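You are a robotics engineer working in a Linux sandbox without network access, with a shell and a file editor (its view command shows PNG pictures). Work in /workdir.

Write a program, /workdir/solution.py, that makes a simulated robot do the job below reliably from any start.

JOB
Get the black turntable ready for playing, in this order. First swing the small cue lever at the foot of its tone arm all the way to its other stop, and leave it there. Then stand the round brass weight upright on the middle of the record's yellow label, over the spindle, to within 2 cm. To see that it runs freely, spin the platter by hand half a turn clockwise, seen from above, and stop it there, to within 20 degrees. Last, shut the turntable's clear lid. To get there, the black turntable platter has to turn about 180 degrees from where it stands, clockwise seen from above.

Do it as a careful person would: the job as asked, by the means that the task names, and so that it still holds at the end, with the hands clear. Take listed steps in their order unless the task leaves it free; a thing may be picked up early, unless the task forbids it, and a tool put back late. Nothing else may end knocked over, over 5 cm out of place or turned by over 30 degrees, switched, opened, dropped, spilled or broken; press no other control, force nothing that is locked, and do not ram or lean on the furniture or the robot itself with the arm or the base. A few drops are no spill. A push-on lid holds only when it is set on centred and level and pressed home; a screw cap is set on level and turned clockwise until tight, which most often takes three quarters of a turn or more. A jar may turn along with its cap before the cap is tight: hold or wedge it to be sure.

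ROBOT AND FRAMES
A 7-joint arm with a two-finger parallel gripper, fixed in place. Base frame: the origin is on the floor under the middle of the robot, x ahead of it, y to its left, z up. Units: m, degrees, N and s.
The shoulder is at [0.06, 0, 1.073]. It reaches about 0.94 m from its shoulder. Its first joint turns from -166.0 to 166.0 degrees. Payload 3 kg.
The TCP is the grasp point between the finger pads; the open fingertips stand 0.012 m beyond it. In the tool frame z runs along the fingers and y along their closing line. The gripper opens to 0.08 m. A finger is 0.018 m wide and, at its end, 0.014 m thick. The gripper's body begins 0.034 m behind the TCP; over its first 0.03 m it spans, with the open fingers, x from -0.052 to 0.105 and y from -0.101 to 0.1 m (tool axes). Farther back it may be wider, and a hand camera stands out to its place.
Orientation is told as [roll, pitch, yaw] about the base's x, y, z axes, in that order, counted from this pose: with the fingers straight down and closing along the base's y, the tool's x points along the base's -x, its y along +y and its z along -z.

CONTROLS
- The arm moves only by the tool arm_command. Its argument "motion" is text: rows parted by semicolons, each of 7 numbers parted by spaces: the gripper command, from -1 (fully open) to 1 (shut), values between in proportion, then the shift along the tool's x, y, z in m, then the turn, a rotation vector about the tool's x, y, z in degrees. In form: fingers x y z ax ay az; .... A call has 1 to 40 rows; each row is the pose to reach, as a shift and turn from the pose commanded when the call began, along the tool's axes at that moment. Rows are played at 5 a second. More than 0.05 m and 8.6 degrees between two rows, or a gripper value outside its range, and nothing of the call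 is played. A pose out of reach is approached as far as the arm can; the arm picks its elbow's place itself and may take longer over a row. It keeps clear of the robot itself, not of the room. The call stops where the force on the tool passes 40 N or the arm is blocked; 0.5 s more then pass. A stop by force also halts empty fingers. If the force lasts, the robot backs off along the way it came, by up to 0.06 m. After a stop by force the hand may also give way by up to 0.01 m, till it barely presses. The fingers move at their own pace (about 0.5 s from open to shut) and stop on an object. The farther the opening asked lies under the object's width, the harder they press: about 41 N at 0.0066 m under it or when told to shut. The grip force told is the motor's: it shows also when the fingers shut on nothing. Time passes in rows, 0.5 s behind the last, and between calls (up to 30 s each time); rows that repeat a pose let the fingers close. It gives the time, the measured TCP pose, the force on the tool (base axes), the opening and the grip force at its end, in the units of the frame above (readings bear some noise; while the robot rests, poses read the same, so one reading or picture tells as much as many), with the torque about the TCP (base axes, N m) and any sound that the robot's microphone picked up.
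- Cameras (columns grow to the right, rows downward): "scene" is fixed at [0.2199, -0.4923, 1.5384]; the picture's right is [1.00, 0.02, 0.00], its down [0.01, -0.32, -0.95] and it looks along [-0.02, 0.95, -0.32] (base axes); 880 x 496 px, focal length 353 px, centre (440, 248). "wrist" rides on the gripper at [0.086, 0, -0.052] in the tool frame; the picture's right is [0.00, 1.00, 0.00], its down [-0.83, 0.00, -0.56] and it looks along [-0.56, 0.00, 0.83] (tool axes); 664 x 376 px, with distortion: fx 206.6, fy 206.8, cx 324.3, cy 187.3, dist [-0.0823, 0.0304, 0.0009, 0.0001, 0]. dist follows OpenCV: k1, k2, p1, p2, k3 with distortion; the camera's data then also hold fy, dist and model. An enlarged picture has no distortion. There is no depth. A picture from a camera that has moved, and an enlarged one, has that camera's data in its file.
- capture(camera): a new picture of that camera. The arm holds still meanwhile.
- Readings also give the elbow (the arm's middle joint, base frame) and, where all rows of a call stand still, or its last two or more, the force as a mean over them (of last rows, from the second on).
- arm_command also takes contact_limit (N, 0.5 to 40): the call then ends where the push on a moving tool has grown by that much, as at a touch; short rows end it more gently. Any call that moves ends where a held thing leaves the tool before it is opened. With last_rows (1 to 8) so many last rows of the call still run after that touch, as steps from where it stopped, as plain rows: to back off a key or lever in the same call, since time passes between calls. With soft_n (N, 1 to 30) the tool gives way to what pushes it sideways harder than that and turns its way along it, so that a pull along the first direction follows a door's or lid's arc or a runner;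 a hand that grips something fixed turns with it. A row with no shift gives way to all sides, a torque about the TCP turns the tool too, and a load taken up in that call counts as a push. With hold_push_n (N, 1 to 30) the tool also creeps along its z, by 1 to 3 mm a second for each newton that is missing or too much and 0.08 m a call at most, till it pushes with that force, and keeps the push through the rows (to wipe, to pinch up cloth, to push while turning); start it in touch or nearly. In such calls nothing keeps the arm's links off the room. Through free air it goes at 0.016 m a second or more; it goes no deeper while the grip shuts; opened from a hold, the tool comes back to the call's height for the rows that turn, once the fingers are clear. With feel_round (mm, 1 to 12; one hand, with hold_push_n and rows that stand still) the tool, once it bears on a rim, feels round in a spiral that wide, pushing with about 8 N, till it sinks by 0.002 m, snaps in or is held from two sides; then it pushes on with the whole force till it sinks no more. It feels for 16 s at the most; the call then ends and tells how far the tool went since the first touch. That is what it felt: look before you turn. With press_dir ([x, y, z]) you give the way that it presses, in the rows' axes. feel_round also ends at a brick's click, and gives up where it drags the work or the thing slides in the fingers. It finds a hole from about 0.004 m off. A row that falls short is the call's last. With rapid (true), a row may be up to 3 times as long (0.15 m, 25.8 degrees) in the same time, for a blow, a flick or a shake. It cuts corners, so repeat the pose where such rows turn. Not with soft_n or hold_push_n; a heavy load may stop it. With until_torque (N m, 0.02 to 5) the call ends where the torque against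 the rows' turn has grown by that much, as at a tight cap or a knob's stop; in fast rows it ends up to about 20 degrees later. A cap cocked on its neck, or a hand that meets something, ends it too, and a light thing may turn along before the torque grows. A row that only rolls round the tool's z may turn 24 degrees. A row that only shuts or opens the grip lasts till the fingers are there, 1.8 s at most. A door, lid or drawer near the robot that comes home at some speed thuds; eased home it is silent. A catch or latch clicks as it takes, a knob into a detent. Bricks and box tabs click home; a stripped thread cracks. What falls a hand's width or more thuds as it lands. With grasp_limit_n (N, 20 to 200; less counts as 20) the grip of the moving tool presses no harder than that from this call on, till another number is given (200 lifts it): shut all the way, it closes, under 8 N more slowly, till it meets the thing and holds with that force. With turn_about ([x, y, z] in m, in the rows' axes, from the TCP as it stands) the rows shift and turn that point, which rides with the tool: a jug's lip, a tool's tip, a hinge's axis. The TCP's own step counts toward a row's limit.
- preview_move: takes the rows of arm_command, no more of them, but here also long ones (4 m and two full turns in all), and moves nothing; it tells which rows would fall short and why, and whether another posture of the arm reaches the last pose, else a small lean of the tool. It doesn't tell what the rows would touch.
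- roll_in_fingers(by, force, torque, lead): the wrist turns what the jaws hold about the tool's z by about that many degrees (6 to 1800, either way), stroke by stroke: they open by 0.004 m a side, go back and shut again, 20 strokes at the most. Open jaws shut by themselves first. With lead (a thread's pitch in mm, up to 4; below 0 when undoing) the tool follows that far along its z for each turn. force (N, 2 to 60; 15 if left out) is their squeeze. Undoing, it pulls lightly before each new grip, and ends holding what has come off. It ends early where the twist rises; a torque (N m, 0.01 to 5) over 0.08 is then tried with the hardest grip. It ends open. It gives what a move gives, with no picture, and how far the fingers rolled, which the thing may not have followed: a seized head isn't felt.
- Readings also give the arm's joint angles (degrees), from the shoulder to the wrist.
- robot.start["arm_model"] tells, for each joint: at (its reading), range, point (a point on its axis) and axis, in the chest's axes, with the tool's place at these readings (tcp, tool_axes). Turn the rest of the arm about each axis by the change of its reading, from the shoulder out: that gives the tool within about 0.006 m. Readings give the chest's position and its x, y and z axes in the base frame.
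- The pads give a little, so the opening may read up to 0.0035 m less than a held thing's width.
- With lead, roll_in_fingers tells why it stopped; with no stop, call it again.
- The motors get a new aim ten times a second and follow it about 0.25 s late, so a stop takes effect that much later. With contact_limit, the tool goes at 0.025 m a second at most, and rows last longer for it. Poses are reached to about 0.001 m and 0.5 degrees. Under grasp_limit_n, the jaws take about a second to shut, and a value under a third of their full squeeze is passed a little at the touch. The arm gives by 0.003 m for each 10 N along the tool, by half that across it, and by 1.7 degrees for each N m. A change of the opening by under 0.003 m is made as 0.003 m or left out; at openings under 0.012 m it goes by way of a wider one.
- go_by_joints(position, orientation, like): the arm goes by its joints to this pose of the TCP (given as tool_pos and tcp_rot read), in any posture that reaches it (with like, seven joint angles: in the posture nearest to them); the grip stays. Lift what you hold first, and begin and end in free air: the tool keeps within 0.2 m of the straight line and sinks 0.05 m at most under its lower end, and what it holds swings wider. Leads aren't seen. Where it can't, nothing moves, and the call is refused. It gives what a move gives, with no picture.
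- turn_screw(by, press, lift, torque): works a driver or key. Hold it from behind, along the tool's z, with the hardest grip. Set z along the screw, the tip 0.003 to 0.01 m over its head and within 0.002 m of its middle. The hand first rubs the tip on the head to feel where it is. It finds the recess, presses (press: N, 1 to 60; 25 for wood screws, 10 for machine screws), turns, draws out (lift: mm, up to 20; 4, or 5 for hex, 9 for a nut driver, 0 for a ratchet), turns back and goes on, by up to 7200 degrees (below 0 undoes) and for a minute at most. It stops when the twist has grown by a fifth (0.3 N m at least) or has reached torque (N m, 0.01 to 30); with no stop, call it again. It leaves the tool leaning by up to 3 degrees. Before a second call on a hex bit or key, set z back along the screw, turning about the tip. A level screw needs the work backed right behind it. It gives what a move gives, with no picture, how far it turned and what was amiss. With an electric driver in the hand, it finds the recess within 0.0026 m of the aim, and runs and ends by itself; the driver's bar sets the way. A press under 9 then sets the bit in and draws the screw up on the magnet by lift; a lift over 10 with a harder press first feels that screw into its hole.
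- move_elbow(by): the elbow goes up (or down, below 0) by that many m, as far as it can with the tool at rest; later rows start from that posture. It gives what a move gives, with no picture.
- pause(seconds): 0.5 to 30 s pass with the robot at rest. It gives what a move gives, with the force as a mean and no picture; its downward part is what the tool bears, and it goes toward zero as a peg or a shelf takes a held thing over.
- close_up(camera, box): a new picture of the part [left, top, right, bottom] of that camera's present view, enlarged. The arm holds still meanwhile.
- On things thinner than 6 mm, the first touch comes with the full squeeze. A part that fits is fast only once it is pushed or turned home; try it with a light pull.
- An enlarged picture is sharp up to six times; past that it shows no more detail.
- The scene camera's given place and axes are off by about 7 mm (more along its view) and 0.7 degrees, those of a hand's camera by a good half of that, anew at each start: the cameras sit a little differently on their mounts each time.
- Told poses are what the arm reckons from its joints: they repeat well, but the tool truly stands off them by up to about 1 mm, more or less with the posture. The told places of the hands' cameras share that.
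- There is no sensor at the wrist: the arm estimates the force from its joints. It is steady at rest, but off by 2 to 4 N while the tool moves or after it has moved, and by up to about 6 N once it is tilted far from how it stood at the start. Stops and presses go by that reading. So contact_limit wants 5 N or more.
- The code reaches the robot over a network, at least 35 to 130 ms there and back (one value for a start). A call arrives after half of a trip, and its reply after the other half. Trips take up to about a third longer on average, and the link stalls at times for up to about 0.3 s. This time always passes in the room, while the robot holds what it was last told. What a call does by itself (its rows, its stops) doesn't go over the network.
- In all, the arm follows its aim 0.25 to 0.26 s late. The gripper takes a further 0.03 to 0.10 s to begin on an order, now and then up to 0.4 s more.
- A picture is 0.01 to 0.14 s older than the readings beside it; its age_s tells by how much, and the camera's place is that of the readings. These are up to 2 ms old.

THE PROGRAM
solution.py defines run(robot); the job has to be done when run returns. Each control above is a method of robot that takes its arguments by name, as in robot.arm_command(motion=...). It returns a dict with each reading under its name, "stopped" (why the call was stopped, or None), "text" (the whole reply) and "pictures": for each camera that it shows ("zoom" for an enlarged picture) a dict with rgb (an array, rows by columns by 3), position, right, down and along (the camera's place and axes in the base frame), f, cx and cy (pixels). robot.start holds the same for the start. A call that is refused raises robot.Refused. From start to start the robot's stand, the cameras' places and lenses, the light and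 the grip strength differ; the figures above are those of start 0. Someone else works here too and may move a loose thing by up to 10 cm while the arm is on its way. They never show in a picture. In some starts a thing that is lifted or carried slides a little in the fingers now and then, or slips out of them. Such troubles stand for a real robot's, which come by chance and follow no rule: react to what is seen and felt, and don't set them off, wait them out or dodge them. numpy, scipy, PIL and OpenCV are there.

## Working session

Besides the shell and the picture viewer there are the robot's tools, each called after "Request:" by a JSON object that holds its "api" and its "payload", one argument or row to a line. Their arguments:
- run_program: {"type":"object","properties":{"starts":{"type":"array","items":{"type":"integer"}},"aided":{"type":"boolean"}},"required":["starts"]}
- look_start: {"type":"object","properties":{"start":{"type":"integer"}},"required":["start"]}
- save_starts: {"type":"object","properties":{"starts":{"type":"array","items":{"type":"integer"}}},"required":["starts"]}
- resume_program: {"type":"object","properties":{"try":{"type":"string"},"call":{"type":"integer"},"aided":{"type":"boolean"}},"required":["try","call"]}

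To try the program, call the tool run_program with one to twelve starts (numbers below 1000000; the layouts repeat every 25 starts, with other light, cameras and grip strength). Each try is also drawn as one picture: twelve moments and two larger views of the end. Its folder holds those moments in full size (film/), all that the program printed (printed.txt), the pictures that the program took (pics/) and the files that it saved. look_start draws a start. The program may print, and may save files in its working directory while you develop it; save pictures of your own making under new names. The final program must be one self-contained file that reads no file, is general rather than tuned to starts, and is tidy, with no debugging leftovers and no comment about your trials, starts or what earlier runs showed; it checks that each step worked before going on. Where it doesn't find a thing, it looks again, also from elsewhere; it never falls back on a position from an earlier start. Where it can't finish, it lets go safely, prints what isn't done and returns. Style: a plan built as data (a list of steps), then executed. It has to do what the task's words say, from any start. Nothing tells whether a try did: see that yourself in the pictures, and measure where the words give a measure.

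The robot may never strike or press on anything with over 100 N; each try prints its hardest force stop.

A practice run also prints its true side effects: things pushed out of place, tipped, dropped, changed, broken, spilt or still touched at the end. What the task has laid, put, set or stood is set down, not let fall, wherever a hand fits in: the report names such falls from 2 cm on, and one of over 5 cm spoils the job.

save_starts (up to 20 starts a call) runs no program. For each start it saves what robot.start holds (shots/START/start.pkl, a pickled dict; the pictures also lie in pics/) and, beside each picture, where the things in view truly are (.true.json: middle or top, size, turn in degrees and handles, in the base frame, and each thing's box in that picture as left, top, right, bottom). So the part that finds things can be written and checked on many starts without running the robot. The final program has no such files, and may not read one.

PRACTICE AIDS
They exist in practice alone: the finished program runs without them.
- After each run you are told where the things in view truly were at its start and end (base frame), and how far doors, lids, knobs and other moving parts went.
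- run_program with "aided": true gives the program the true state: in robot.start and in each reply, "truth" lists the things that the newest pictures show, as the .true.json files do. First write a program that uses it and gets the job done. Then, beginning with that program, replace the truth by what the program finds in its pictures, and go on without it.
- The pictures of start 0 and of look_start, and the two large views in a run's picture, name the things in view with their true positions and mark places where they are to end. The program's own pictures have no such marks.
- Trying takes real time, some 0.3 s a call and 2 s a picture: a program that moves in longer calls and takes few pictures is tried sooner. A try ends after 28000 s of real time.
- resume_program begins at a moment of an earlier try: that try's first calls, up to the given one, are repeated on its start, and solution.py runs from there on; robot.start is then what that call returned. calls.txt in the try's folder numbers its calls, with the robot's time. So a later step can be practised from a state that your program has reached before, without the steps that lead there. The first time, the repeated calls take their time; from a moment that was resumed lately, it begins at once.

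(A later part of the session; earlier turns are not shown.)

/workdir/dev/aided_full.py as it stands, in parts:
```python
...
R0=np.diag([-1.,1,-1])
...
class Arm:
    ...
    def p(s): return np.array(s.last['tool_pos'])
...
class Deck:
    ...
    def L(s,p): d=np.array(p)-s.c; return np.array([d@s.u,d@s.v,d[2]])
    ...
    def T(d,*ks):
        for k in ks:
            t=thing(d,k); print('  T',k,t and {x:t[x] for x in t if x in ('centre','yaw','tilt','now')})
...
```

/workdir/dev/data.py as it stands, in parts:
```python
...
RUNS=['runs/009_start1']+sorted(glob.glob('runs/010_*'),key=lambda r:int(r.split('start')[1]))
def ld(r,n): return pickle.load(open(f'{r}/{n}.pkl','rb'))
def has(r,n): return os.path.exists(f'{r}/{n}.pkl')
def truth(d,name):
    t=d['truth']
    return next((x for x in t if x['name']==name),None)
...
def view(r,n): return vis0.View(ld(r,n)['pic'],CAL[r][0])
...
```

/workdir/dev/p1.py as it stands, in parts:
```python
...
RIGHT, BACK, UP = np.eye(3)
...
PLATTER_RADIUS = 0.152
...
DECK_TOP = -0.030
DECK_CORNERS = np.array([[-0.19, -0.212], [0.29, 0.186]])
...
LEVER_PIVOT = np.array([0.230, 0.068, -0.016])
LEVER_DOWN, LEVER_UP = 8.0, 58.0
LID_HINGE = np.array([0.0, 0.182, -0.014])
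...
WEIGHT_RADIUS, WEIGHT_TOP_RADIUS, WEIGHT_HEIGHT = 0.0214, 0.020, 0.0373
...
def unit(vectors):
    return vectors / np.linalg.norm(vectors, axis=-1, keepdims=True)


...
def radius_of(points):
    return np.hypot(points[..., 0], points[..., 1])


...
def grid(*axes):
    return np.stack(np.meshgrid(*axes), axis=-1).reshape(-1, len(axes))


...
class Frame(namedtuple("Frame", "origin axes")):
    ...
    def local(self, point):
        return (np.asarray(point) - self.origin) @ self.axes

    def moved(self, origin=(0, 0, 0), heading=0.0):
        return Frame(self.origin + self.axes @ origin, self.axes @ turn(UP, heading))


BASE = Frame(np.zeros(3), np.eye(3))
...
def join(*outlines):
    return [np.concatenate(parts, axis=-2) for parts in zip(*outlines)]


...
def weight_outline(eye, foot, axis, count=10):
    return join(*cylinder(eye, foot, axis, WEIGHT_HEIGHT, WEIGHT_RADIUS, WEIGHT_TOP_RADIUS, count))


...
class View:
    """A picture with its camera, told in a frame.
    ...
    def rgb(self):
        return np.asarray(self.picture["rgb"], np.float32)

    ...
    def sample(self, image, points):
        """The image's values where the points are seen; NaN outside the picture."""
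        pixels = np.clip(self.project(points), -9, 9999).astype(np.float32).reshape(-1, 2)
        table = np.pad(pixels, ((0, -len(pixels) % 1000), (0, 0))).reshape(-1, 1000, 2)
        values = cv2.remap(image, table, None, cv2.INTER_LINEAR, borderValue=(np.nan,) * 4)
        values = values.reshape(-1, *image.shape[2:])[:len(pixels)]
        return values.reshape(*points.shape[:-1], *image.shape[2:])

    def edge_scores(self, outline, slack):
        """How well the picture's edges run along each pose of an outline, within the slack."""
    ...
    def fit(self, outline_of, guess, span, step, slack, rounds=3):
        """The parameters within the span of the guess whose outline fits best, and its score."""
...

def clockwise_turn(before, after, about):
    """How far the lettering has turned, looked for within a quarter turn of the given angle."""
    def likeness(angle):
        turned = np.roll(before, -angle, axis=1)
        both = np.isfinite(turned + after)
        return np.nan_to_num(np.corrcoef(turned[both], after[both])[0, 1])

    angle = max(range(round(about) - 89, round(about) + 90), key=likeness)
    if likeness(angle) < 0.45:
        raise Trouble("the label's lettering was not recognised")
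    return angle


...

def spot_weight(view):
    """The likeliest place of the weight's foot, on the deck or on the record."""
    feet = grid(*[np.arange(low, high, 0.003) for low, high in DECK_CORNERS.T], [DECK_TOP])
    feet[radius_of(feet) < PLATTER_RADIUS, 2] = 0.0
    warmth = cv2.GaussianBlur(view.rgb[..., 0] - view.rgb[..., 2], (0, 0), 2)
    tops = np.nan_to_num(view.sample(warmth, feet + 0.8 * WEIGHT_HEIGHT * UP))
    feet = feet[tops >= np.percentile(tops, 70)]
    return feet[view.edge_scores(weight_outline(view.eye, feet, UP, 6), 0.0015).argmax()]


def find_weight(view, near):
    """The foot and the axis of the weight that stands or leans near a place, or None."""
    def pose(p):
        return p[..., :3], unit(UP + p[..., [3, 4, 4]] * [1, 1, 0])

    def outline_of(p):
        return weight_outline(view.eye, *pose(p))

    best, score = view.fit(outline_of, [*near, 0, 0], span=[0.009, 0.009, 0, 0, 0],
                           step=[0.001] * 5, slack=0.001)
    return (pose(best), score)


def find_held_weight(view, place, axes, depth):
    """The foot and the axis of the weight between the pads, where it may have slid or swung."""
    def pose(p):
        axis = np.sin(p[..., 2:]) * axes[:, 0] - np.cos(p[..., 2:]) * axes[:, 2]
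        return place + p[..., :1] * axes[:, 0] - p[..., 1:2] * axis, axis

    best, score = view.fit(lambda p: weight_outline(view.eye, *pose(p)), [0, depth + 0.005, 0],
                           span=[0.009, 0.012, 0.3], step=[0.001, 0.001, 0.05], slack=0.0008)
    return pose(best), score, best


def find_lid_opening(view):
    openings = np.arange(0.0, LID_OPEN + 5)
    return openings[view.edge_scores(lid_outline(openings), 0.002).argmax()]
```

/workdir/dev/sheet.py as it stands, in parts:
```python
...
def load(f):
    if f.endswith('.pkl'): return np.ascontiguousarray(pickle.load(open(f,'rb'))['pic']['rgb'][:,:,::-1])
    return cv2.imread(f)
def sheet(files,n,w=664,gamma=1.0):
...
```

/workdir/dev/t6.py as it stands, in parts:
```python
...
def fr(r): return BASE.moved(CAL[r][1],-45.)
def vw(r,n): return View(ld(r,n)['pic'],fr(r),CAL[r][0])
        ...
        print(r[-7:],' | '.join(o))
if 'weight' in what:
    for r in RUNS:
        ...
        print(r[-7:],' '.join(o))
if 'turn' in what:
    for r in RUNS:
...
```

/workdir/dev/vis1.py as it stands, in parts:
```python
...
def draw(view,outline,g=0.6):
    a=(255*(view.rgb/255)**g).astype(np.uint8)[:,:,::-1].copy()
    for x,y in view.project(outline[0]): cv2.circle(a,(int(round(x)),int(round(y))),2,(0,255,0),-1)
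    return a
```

```bash
cd /workdir && python - <<'E'
s=open('dev/p1.py').read()
a=s.index('def spot_weight'); b=s.index('def find_lid_opening')
s=s[:a]+'''def spot_weight(view):
    """The likeliest place of the weight's foot, on the deck or on the record."""
    def upright(feet):
        return weight_outline(view.eye, feet, UP, 6)

    feet = grid(*[np.arange(low, high, 0.003) for low, high in DECK_CORNERS.T], [DECK_TOP])
    gaps = radius_of(feet) - PLATTER_RADIUS
    feet[gaps < 0, 2] = 0.0
    warmth = cv2.GaussianBlur(view.rgb[..., 0] - view.rgb[..., 2], (0, 0), 2)
    tops = np.nan_to_num(view.sample(warmth, feet + 0.8 * WEIGHT_HEIGHT * UP))
    feet = feet[(tops >= np.percentile(tops, 70)) & ((gaps < 0) | (gaps > WEIGHT_RADIUS - 0.003))]
    scores, fits = view.edge_scores(upright(feet), 0.0015), []
    for _ in range(5):
        foot = feet[scores.argmax()]
        scores[radius_of(feet - foot) < 0.007] = -np.inf
        fits.append(view.fit(upright, foot, [0.004, 0.004, 0], [0.001] * 3, 0.0007, rounds=1))
    return max(fits, key=lambda fit: fit[1])


def find_weight(view, near):
    """The foot and the axis of the weight that stands or leans near a place, or None."""
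    def pose(p):
        axis = unit(UP + p[..., [3, 4, 4]] * [1, 1, 0])
        level = near[2] + p[..., 2:3] + WEIGHT_RADIUS * radius_of(axis)[..., None]
        foot = p[..., :3] - WEIGHT_HEIGHT * axis / 2
        return foot * [1, 1, 0] + level * UP, axis

    def outline_of(p):
        return weight_outline(view.eye, *pose(p))

    best, _ = view.fit(outline_of, [near[0], near[1], 0, 0, 0], span=[0.01, 0.01, 0, 0.48, 0.48],
                       step=[0.002, 0.002, 1, 0.12, 0.12], slack=0.0012, rounds=1)
    best, score = view.fit(outline_of, best, span=[0.003, 0.003, 0.004, 0.1, 0.1],
                           step=[0.001, 0.001, 0.002, 0.05, 0.05], slack=0.0006)
    return pose(best), score


def find_held_weight(view, place, axes, depth):
    """The foot and the axis of the weight between the pads, where it may have slid or swung."""
    def pose(p):
        axis = np.sin(p[..., 2:]) * axes[:, 0] - np.cos(p[..., 2:]) * axes[:, 2]
        return place + p[..., :1] * axes[:, 0] - p[..., 1:2] * axis, axis

    best, score = view.fit(lambda p: weight_outline(view.eye, *pose(p)), [0, depth + 0.005, 0],
                           span=[0.009, 0.012, 0.3], step=[0.001, 0.001, 0.05], slack=0.0006)
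    return pose(best), score, best


'''+s[b:]
s=s.replace('''def clockwise_turn(before, after, about):
    """How far the lettering has turned, looked for within a quarter turn of the given angle."""''','''def clockwise_turn(before, after):
    """How far the lettering has turned from one print to the other."""''').replace('range(round(about) - 89, round(about) + 90)','range(-90, 270)').replace('LEVER_DOWN, LEVER_UP = 8.0, 58.0','LEVER_DOWN, LEVER_UP = 8.5, 59.5')
open('dev/p1.py','w').write(s)
s=open('dev/t6.py').read()
a=s.index("if 'weight'"); b=s.index("if 'turn'")
s=s[:a]+'''if 'spot' in what:
    for r in RUNS:
        o=[]
        for n in ('v1','w0','w1_0','w2_1','h1_0','r0','r2'):
            if not has(r,n): continue
            t=truth(ld(r,n),'brass weight')
            if t is None or (n=='h1_0' and t['centre'][2]>1): continue
            t=fr(r).local(t['centre'])-[0,0,0.02]; t0=time.time(); c,s=S.spot_weight(vw(r,n)); o.append('%s %.0f s%.2f'%(n,np.linalg.norm((c-t)[:2])*1e3,s))
        print(r[-7:],' | '.join(o),'%.2fs'%(time.time()-t0))
if 'weight' in what:
    for r in RUNS:
        o=[]
        for n in ('w1z_0','w1z_1','r0z','r3z'):
            if not has(r,n): continue
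            t=fr(r).local(truth(ld(r,n),'brass weight')['centre'])-[0,0,0.02]; t[2]=0 if n[0]=='r' else -0.03; t0=time.time(); (c,ax),s=S.find_weight(vw(r,n),t+[0.004,-0.003,0]); o.append('%s %s %.1f s%.2f'%(n,np.round((c-t)*1e3,1),np.degrees(np.arccos(ax[2])),s))
        print(r[-7:],' '.join(o),'%.2fs'%(time.time()-t0))
if 'held' in what:
    import sheet,vis1; L=[]
    for r in RUNS:
        o=[]
        for n in ('h0z','h2z','h3z'):
            n+='_1' if has(r,n+'_1') else '_0'
            if not has(r,n): continue
            w=vw(r,n); told=View(w.picture,fr(r)); y=told.axes[:,0]; z=S.unit(-0.56*told.axes[:,1]+0.83*told.axes[:,2]); x=np.cross(y,z); R=np.c_[x,y,z]
            c=pickle.load(open('shots/%s/start.pkl'%r.split('start')[1],'rb')); R0=S.Rotation.from_euler('xyz',c['tcp_rot'],degrees=True).as_matrix()@np.diag([-1.,1,-1]); v0=View(c['pictures']['wrist'])
            R=told.axes@v0.axes.T@R0; p=told.eye-R@(R0.T@(v0.eye-c['tool_pos']))
            (c,ax),s,b=S.find_held_weight(w,p,R,0.021); t=fr(r).local(truth(ld(r,n),'brass weight')['centre'])-[0,0,0.02]
            o.append('%s %s %s s%.2f'%(n,np.round((c-t)*1e3,1),np.round(b*[1e3,1e3,57],1),s))
            if n[:2]=='h2': L.append(vis1.draw(w,S.weight_outline(w.eye,c,ax)))
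        print(r[-7:],' '.join(o))
    cv2.imwrite('/tmp/a.png',sheet.sheet(L[:12],4,460))
'''+s[b:]
open('dev/t6.py','w').write(s)
E
time python dev/t6.py spot weight held
```

```text
_start1 v1 3 s1.10 | w0 3 s1.17 | w1_0 3 s1.17 | r0 2 s1.14 | r2 1 s1.28 0.23s
_start0 v1 2 s0.93 | w0 2 s0.93 | w1_0 0 s0.98 | r0 1 s1.01 | r2 1 s1.13 0.22s
_start2 v1 3 s1.18 | w0 2 s1.24 | w1_0 17 s1.34 | w2_1 2 s1.36 | r0 1 s0.70 | r2 111 s0.72 0.24s
_start3 v1 3 s1.05 | w0 3 s1.11 | w1_0 1 s0.98 | w2_1 1 s1.06 | h1_0 1 s0.65 | r0 1 s1.02 | r2 1 s1.17 0.22s
_start4 v1 2 s1.24 | w0 2 s1.29 | w1_0 2 s1.19 | r0 1 s1.15 | r2 1 s1.33 0.20s
_start5 v1 2 s1.14 | w0 2 s1.17 | w1_0 1 s1.10 | r0 2 s1.17 | r2 1 s1.30 0.22s
_start6 v1 2 s1.10 | w0 2 s1.26 | w1_0 1 s1.07 | r0 2 s1.08 | r2 1 s1.25 0.22s
_start7 v1 3 s0.93 | w0 3 s1.02 | w1_0 0 s1.02 | w2_1 1 s1.03 | r0 1 s0.93 | r2 1 s1.06 0.21s
_start8 v1 3 s0.94 | w0 3 s1.00 | w1_0 1 s0.89 | r0 1 s0.95 | r2 2 s1.02 0.21s
_start9 v1 3 s0.99 | w0 2 s1.11 | w1_0 1 s1.05 | r0 1 s1.04 | r2 1 s1.24 0.21s
start10 v1 2 s1.05 | w0 2 s1.18 | w1_0 0 s1.05 | r0 0 s1.03 | r2 1 s1.21 0.19s
start11 v1 1 s1.17 | w0 1 s1.36 | w1_0 2 s1.15 | w2_1 1 s1.19 | r0 0 s1.07 | r2 1 s1.28 0.21s
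start12 v1 1 s1.14 | w0 1 s1.25 | w1_0 1 s1.02 | r0 3 s1.05 | r2 1 s1.23 0.21s
_start1 w1z_0 [ 0.8 -1.3 -1. ] 0.0 s1.47 r0z [ 0.3 -0.5 -1.2] 0.7 s1.86 r3z [ 0.2 -0.5 -1.7] 0.7 s1.87 0.43s
_start0 w1z_0 [ 0.5  1.3 -1. ] 0.0 s1.23 r0z [ 0.2  1.2 -1.2] 0.7 s1.53 r3z [ 0.   1.2 -0.7] 0.7 s1.55 0.46s
_start2 w1z_0 [ 0.3  0.  -1.5] 0.0 s1.79 w1z_1 [ 0.8 -1.  -0.5] 0.0 s1.62 r0z [-2.1 11.5  4.2] 16.8 s1.01 r3z [1.3 0.3 4.9] 27.5 s0.77 0.41s
_start3 w1z_0 [ 0.  0. -1.] 0.0 s1.31 w1z_1 [-0.3  1.  -1. ] 0.0 s1.40 r0z [ 0.2  0.2 -1.1] 1.0 s1.64 r3z [-0.3  0.7 -1.2] 0.7 s1.69 0.45s
_start4 w1z_0 [ 0.   0.  -1.5] 0.0 s1.57 r0z [-0.   0.7 -1.7] 0.7 s1.83 r3z [ 0.   0.5 -1. ] 0.0 s1.82 0.43s
_start5 w1z_0 [ 0.5  1.3 -1. ] 0.0 s1.32 r0z [ 1.   1.7 -1.2] 0.7 s1.69 r3z [ 1.   1.5 -0.6] 1.0 s1.68 0.44s
_start6 w1z_0 [ 1.   1.  -0.5] 0.0 s1.14 r0z [ 1.2  0.5 -1. ] 0.0 s1.60 r3z [ 0.8  0.2 -1. ] 0.0 s1.63 0.47s
_start7 w1z_0 [ 0.8  1.3 -1.5] 0.0 s1.17 w1z_1 [ 0.8  1.5 -1.5] 0.0 s1.18 r0z [ 0.8  1.7 -1.2] 0.7 s1.46 r3z [ 1.3  2.2 -1.7] 0.7 s1.49 0.43s
_start8 w1z_0 [ 0.5  1.  -1. ] 0.0 s1.00 r0z [ 0.8  1.7 -1.7] 0.7 s1.44 r3z [ 0.5  1.7 -1.2] 0.7 s1.43 0.44s
_start9 w1z_0 [ 0.3  0.3 -1. ] 0.0 s1.28 r0z [-0.2  1.2 -1.7] 0.7 s1.69 r3z [ 0.   1.  -1.7] 0.7 s1.74 0.47s
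start10 w1z_0 [-0.8 -0.3 -1. ] 0.0 s1.27 r0z [-1.2  1.2 -1.2] 0.7 s1.66 r3z [-0.5  1.  -1.2] 0.7 s1.64 0.50s
start11 w1z_0 [-0.5  0.  -1. ] 0.0 s1.40 w1z_1 [-0.5 -0.3 -1. ] 0.0 s1.42 r0z [-0.7  1.  -1.2] 0.7 s1.64 r3z [-1.   0.3 -1.2] 0.7 s1.69 0.43s
start12 w1z_0 [-0.3  1.5 -0.5] 0.0 s1.24 r0z [ 0.5  2.  -1. ] 0.0 s1.55 r3z [ 0.2  1.  -1.2] 0.7 s1.64 0.43s
_start1 h0z_0 [-0.1 -2.2  0.7] [ 2.  20.   0.7] s0.81 h2z_0 [-0.3 -2.1 -0.1] [ 1.8 20.2  0.7] s0.72 h3z_0 [-1.  -0.9 -0.3] [ 1.2 20.5  0.7] s0.94
_start0 h0z_0 [ 0.4  2.5 -0.6] [-1.8 21.8  0.7] s0.85 h2z_0 [ 0.8  2.1 -1.3] [-2.  22.5 -0.7] s0.71 h3z_0 [ 0.8  2.1 -0.7] [-1.5 21.8  0. ] s0.93
_start2 h0z_1 [-0.1 -4.2  3. ] [ 4.2 39.5  0. ] s0.73 h2z_1 [-0.6 25.  16.3] [-10.5  14.  -16.4] s0.82 h3z_1 [-0.9 18.3  5.5] [ -7.8  22.3 -21.4] s0.69
_start3 h0z_1 [ 0.1  1.9 -0.9] [-0.8 22.5  0.7] s1.00 h2z_1 [ 0.5  4.1 -7.9] [-7.  29.2 -6.4] s0.78 h3z_1 [ 0.6  1.4 -0.9] [-1.2 22.8  0.7] s0.96
_start4 h0z_0 [0.9 0.9 0.2] [ 0.  21.   0.7] s0.79 h2z_0 [ 1.   3.2 -4.2] [-4.  25.5 -5. ] s0.90 h3z_0 [0.7 0.4 0.5] [ 0.2 21.   0. ] s1.00
_start5 h0z_0 [ 1.1  1.1 -0.4] [-1.8 21.2  0.7] s1.11 h2z_0 [ 1.   3.2 -5.9] [-7.  26.5 -5.7] s0.86 h3z_0 [ 1.1  1.9 -0.8] [-2.3 21.5  0.7] s1.19
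_start6 h0z_0 [1.  1.6 0.7] [-1.2 20.3  0.7] s0.89 h2z_0 [ 1.6  1.2 -0.5] [-1.2 20.5  0. ] s0.88 h3z_0 [1.8 0.8 0.3] [-1.2 20.5  0. ] s1.03
_start7 h0z_1 [0.4 2.  0.2] [-1.8 21.5  0.7] s1.17 h2z_1 [ 0.1  2.3 -0.3] [-1.8 21.5  0.7] s1.05 h3z_1 [0.8 1.8 0.4] [-2.3 21.8  0.7] s1.05
_start8 h0z_0 [0.7 1.2 0.4] [-1.2 20.8  0. ] s1.05 h2z_0 [ 0.1  1.5 -0.1] [-1.5 21.   0. ] s0.87 h3z_0 [1.  1.8 0.5] [-1.5 20.8  0.7] s1.03
_start9 h0z_0 [-0.5  1.4 -0.1] [-1.2 22.   0.7] s0.92 h2z_0 [-0.3  0.8 -0.6] [-1.  22.   0.7] s0.91 h3z_0 [-0.9  0.7 -0. ] [-1.2 22.   0.7] s0.97
start10 h0z_0 [-0.6  0.6 -0.2] [ 0.2 22.   0. ] s0.89 h2z_0 [ 0.2  0.4 -0.3] [ 0.2 22.   0. ] s0.86 h3z_0 [-0.3  0.4 -0.1] [ 0.  22.3  0. ] s1.03
start11 h0z_1 [ 0.3  1.2 -1.7] [-1.  22.8  0. ] s0.86 h2z_1 [ 0.3  1.9 -1.6] [-1.  22.8  0.7] s0.84 h3z_1 [ 0.6 -0.  -0.5] [ 0.5 22.   0. ] s0.99
start12 h0z_0 [ 0.9  2.3 -1. ] [-1.  21.5  0. ] s1.00 h2z_0 [ 0.5  1.5 -0.5] [-0.8 21.5  0. ] s0.91 h3z_0 [ 1.6  1.  -0.3] [-0.5 21.2  0. ] s1.08
real	0m43.182s
user	0m34.141s
sys	0m6.679s
```

View /tmp/a.png

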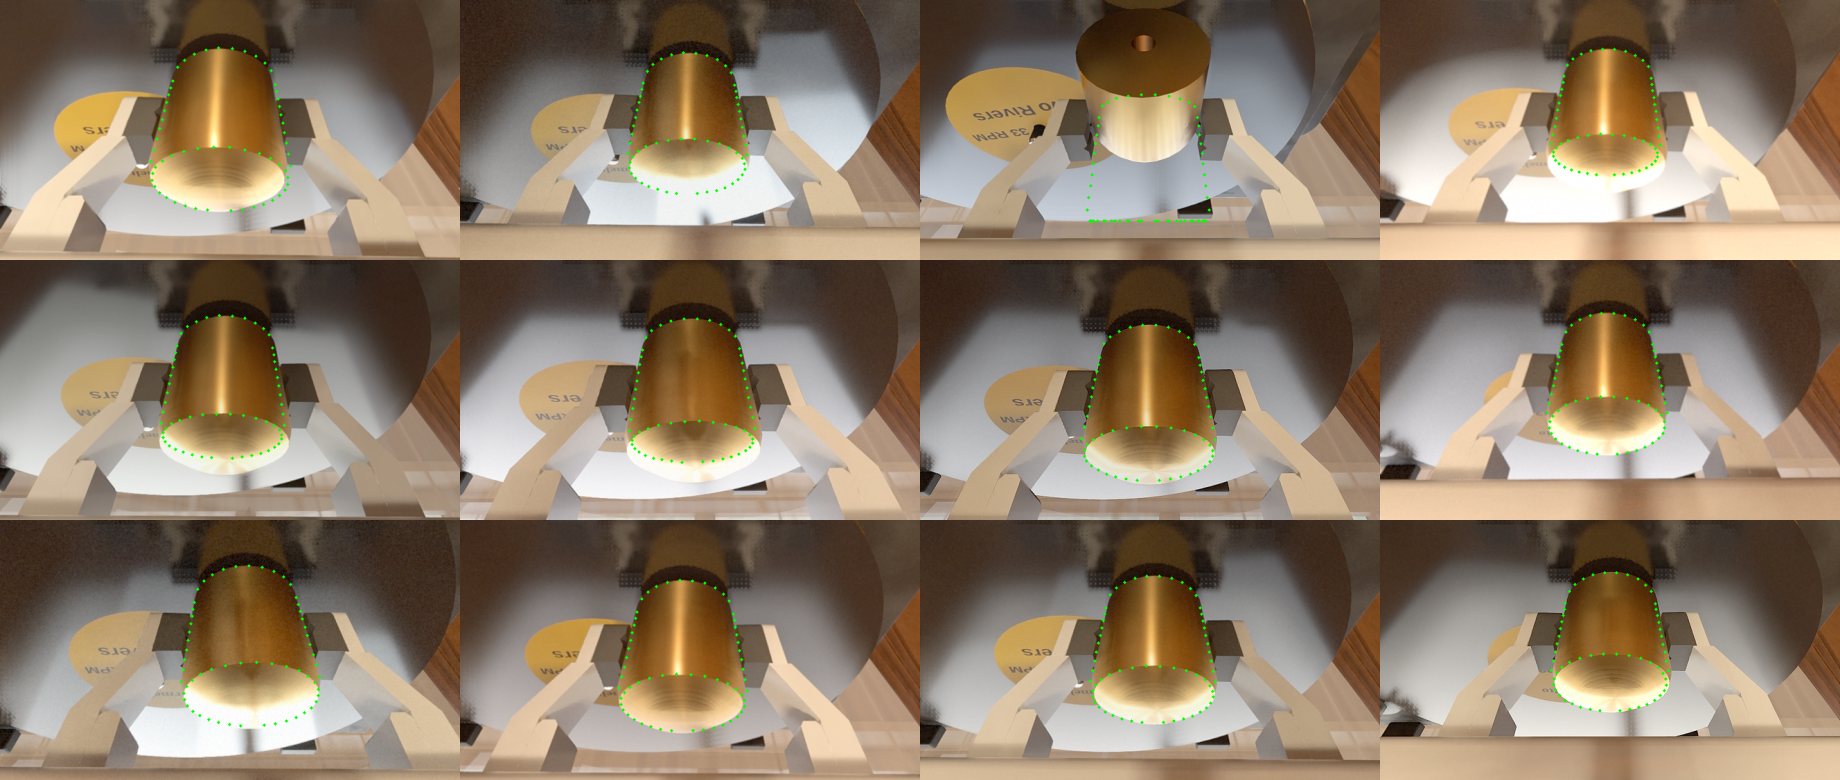

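```bash
cd /workdir && cat > dev/t7.py <<'E'
from data import *
import p1 as S, vis1, sheet
from p1 import View,BASE
def fr(r): return BASE.moved(CAL[r][1],-45.)
def vw(r,n): return View(ld(r,n)['pic'],fr(r),CAL[r][0])
r='runs/010_start2'
for n in ('w0','w1_0','w1z_0','w1_1'):
    d=ld(r,n); print(n,fr(r).local(truth(d,'brass weight')['centre'])*1e3,d['pic']['age_s'],S.spot_weight(vw(r,n))[0]*1e3)
for R,T,H in ((.0214,.020,.0373),(.0212,.0198,.0369),(.0211,.0198,.0368),(.0212,.0197,.0366)):
    S.WEIGHT_RADIUS,S.WEIGHT_TOP_RADIUS,S.WEIGHT_HEIGHT=R,T,H; E=[];F=[]
    for r in RUNS[3::2]:
        for n in ('r0z','r3z'): (c,ax),s=S.find_weight(vw(r,n),np.zeros(3)); E.append(np.r_[c*1e3,ax[:2]*57,s])
        n='w1z_0'; t=fr(r).local(truth(ld(r,n),'brass weight')['centre']); t[2]=-0.03
        (c,ax),s=S.find_weight(vw(r,n),t); F.append(np.r_[(c-t)*1e3,ax[:2]*57,s])
    print(R,T,H,np.mean(E,0),np.mean(F,0))
E
python dev/t7.py
```

```text
w0 [-132.41 -174.41  -11.02] 0.1 [-131. -176.  -30.]
w1_0 [-150.8  -102.28  -11.02] 0.098 [-146. -119.  -30.]
w1z_0 [-150.8  -102.28  -11.02] 0.082 [-150. -104.  -30.]
w1_1 [-150.8  -102.28  -11.02] 0.08 [-150. -104.  -30.]
0.0214 0.02 0.0373 [ 0.22  0.76 -1.25  0.   -0.57  1.65] [ 0.2   0.55 -1.1   0.    0.    1.3 ]
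0.0212 0.0198 0.0369 [ 0.22 -0.02  0.45 -0.07 -0.71  1.65] [-0.05 -0.35  0.4   0.    0.    1.3 ]
0.0211 0.0198 0.0368 [ 0.22 -0.31  0.72 -0.07 -0.43  1.64] [-0.2  -0.5   0.65  0.14  0.    1.28]
0.0212 0.0197 0.0366 [ 0.18 -0.25  1.09  0.   -0.71  1.64] [-0.1  -0.55  1.    0.    0.    1.3 ]
```

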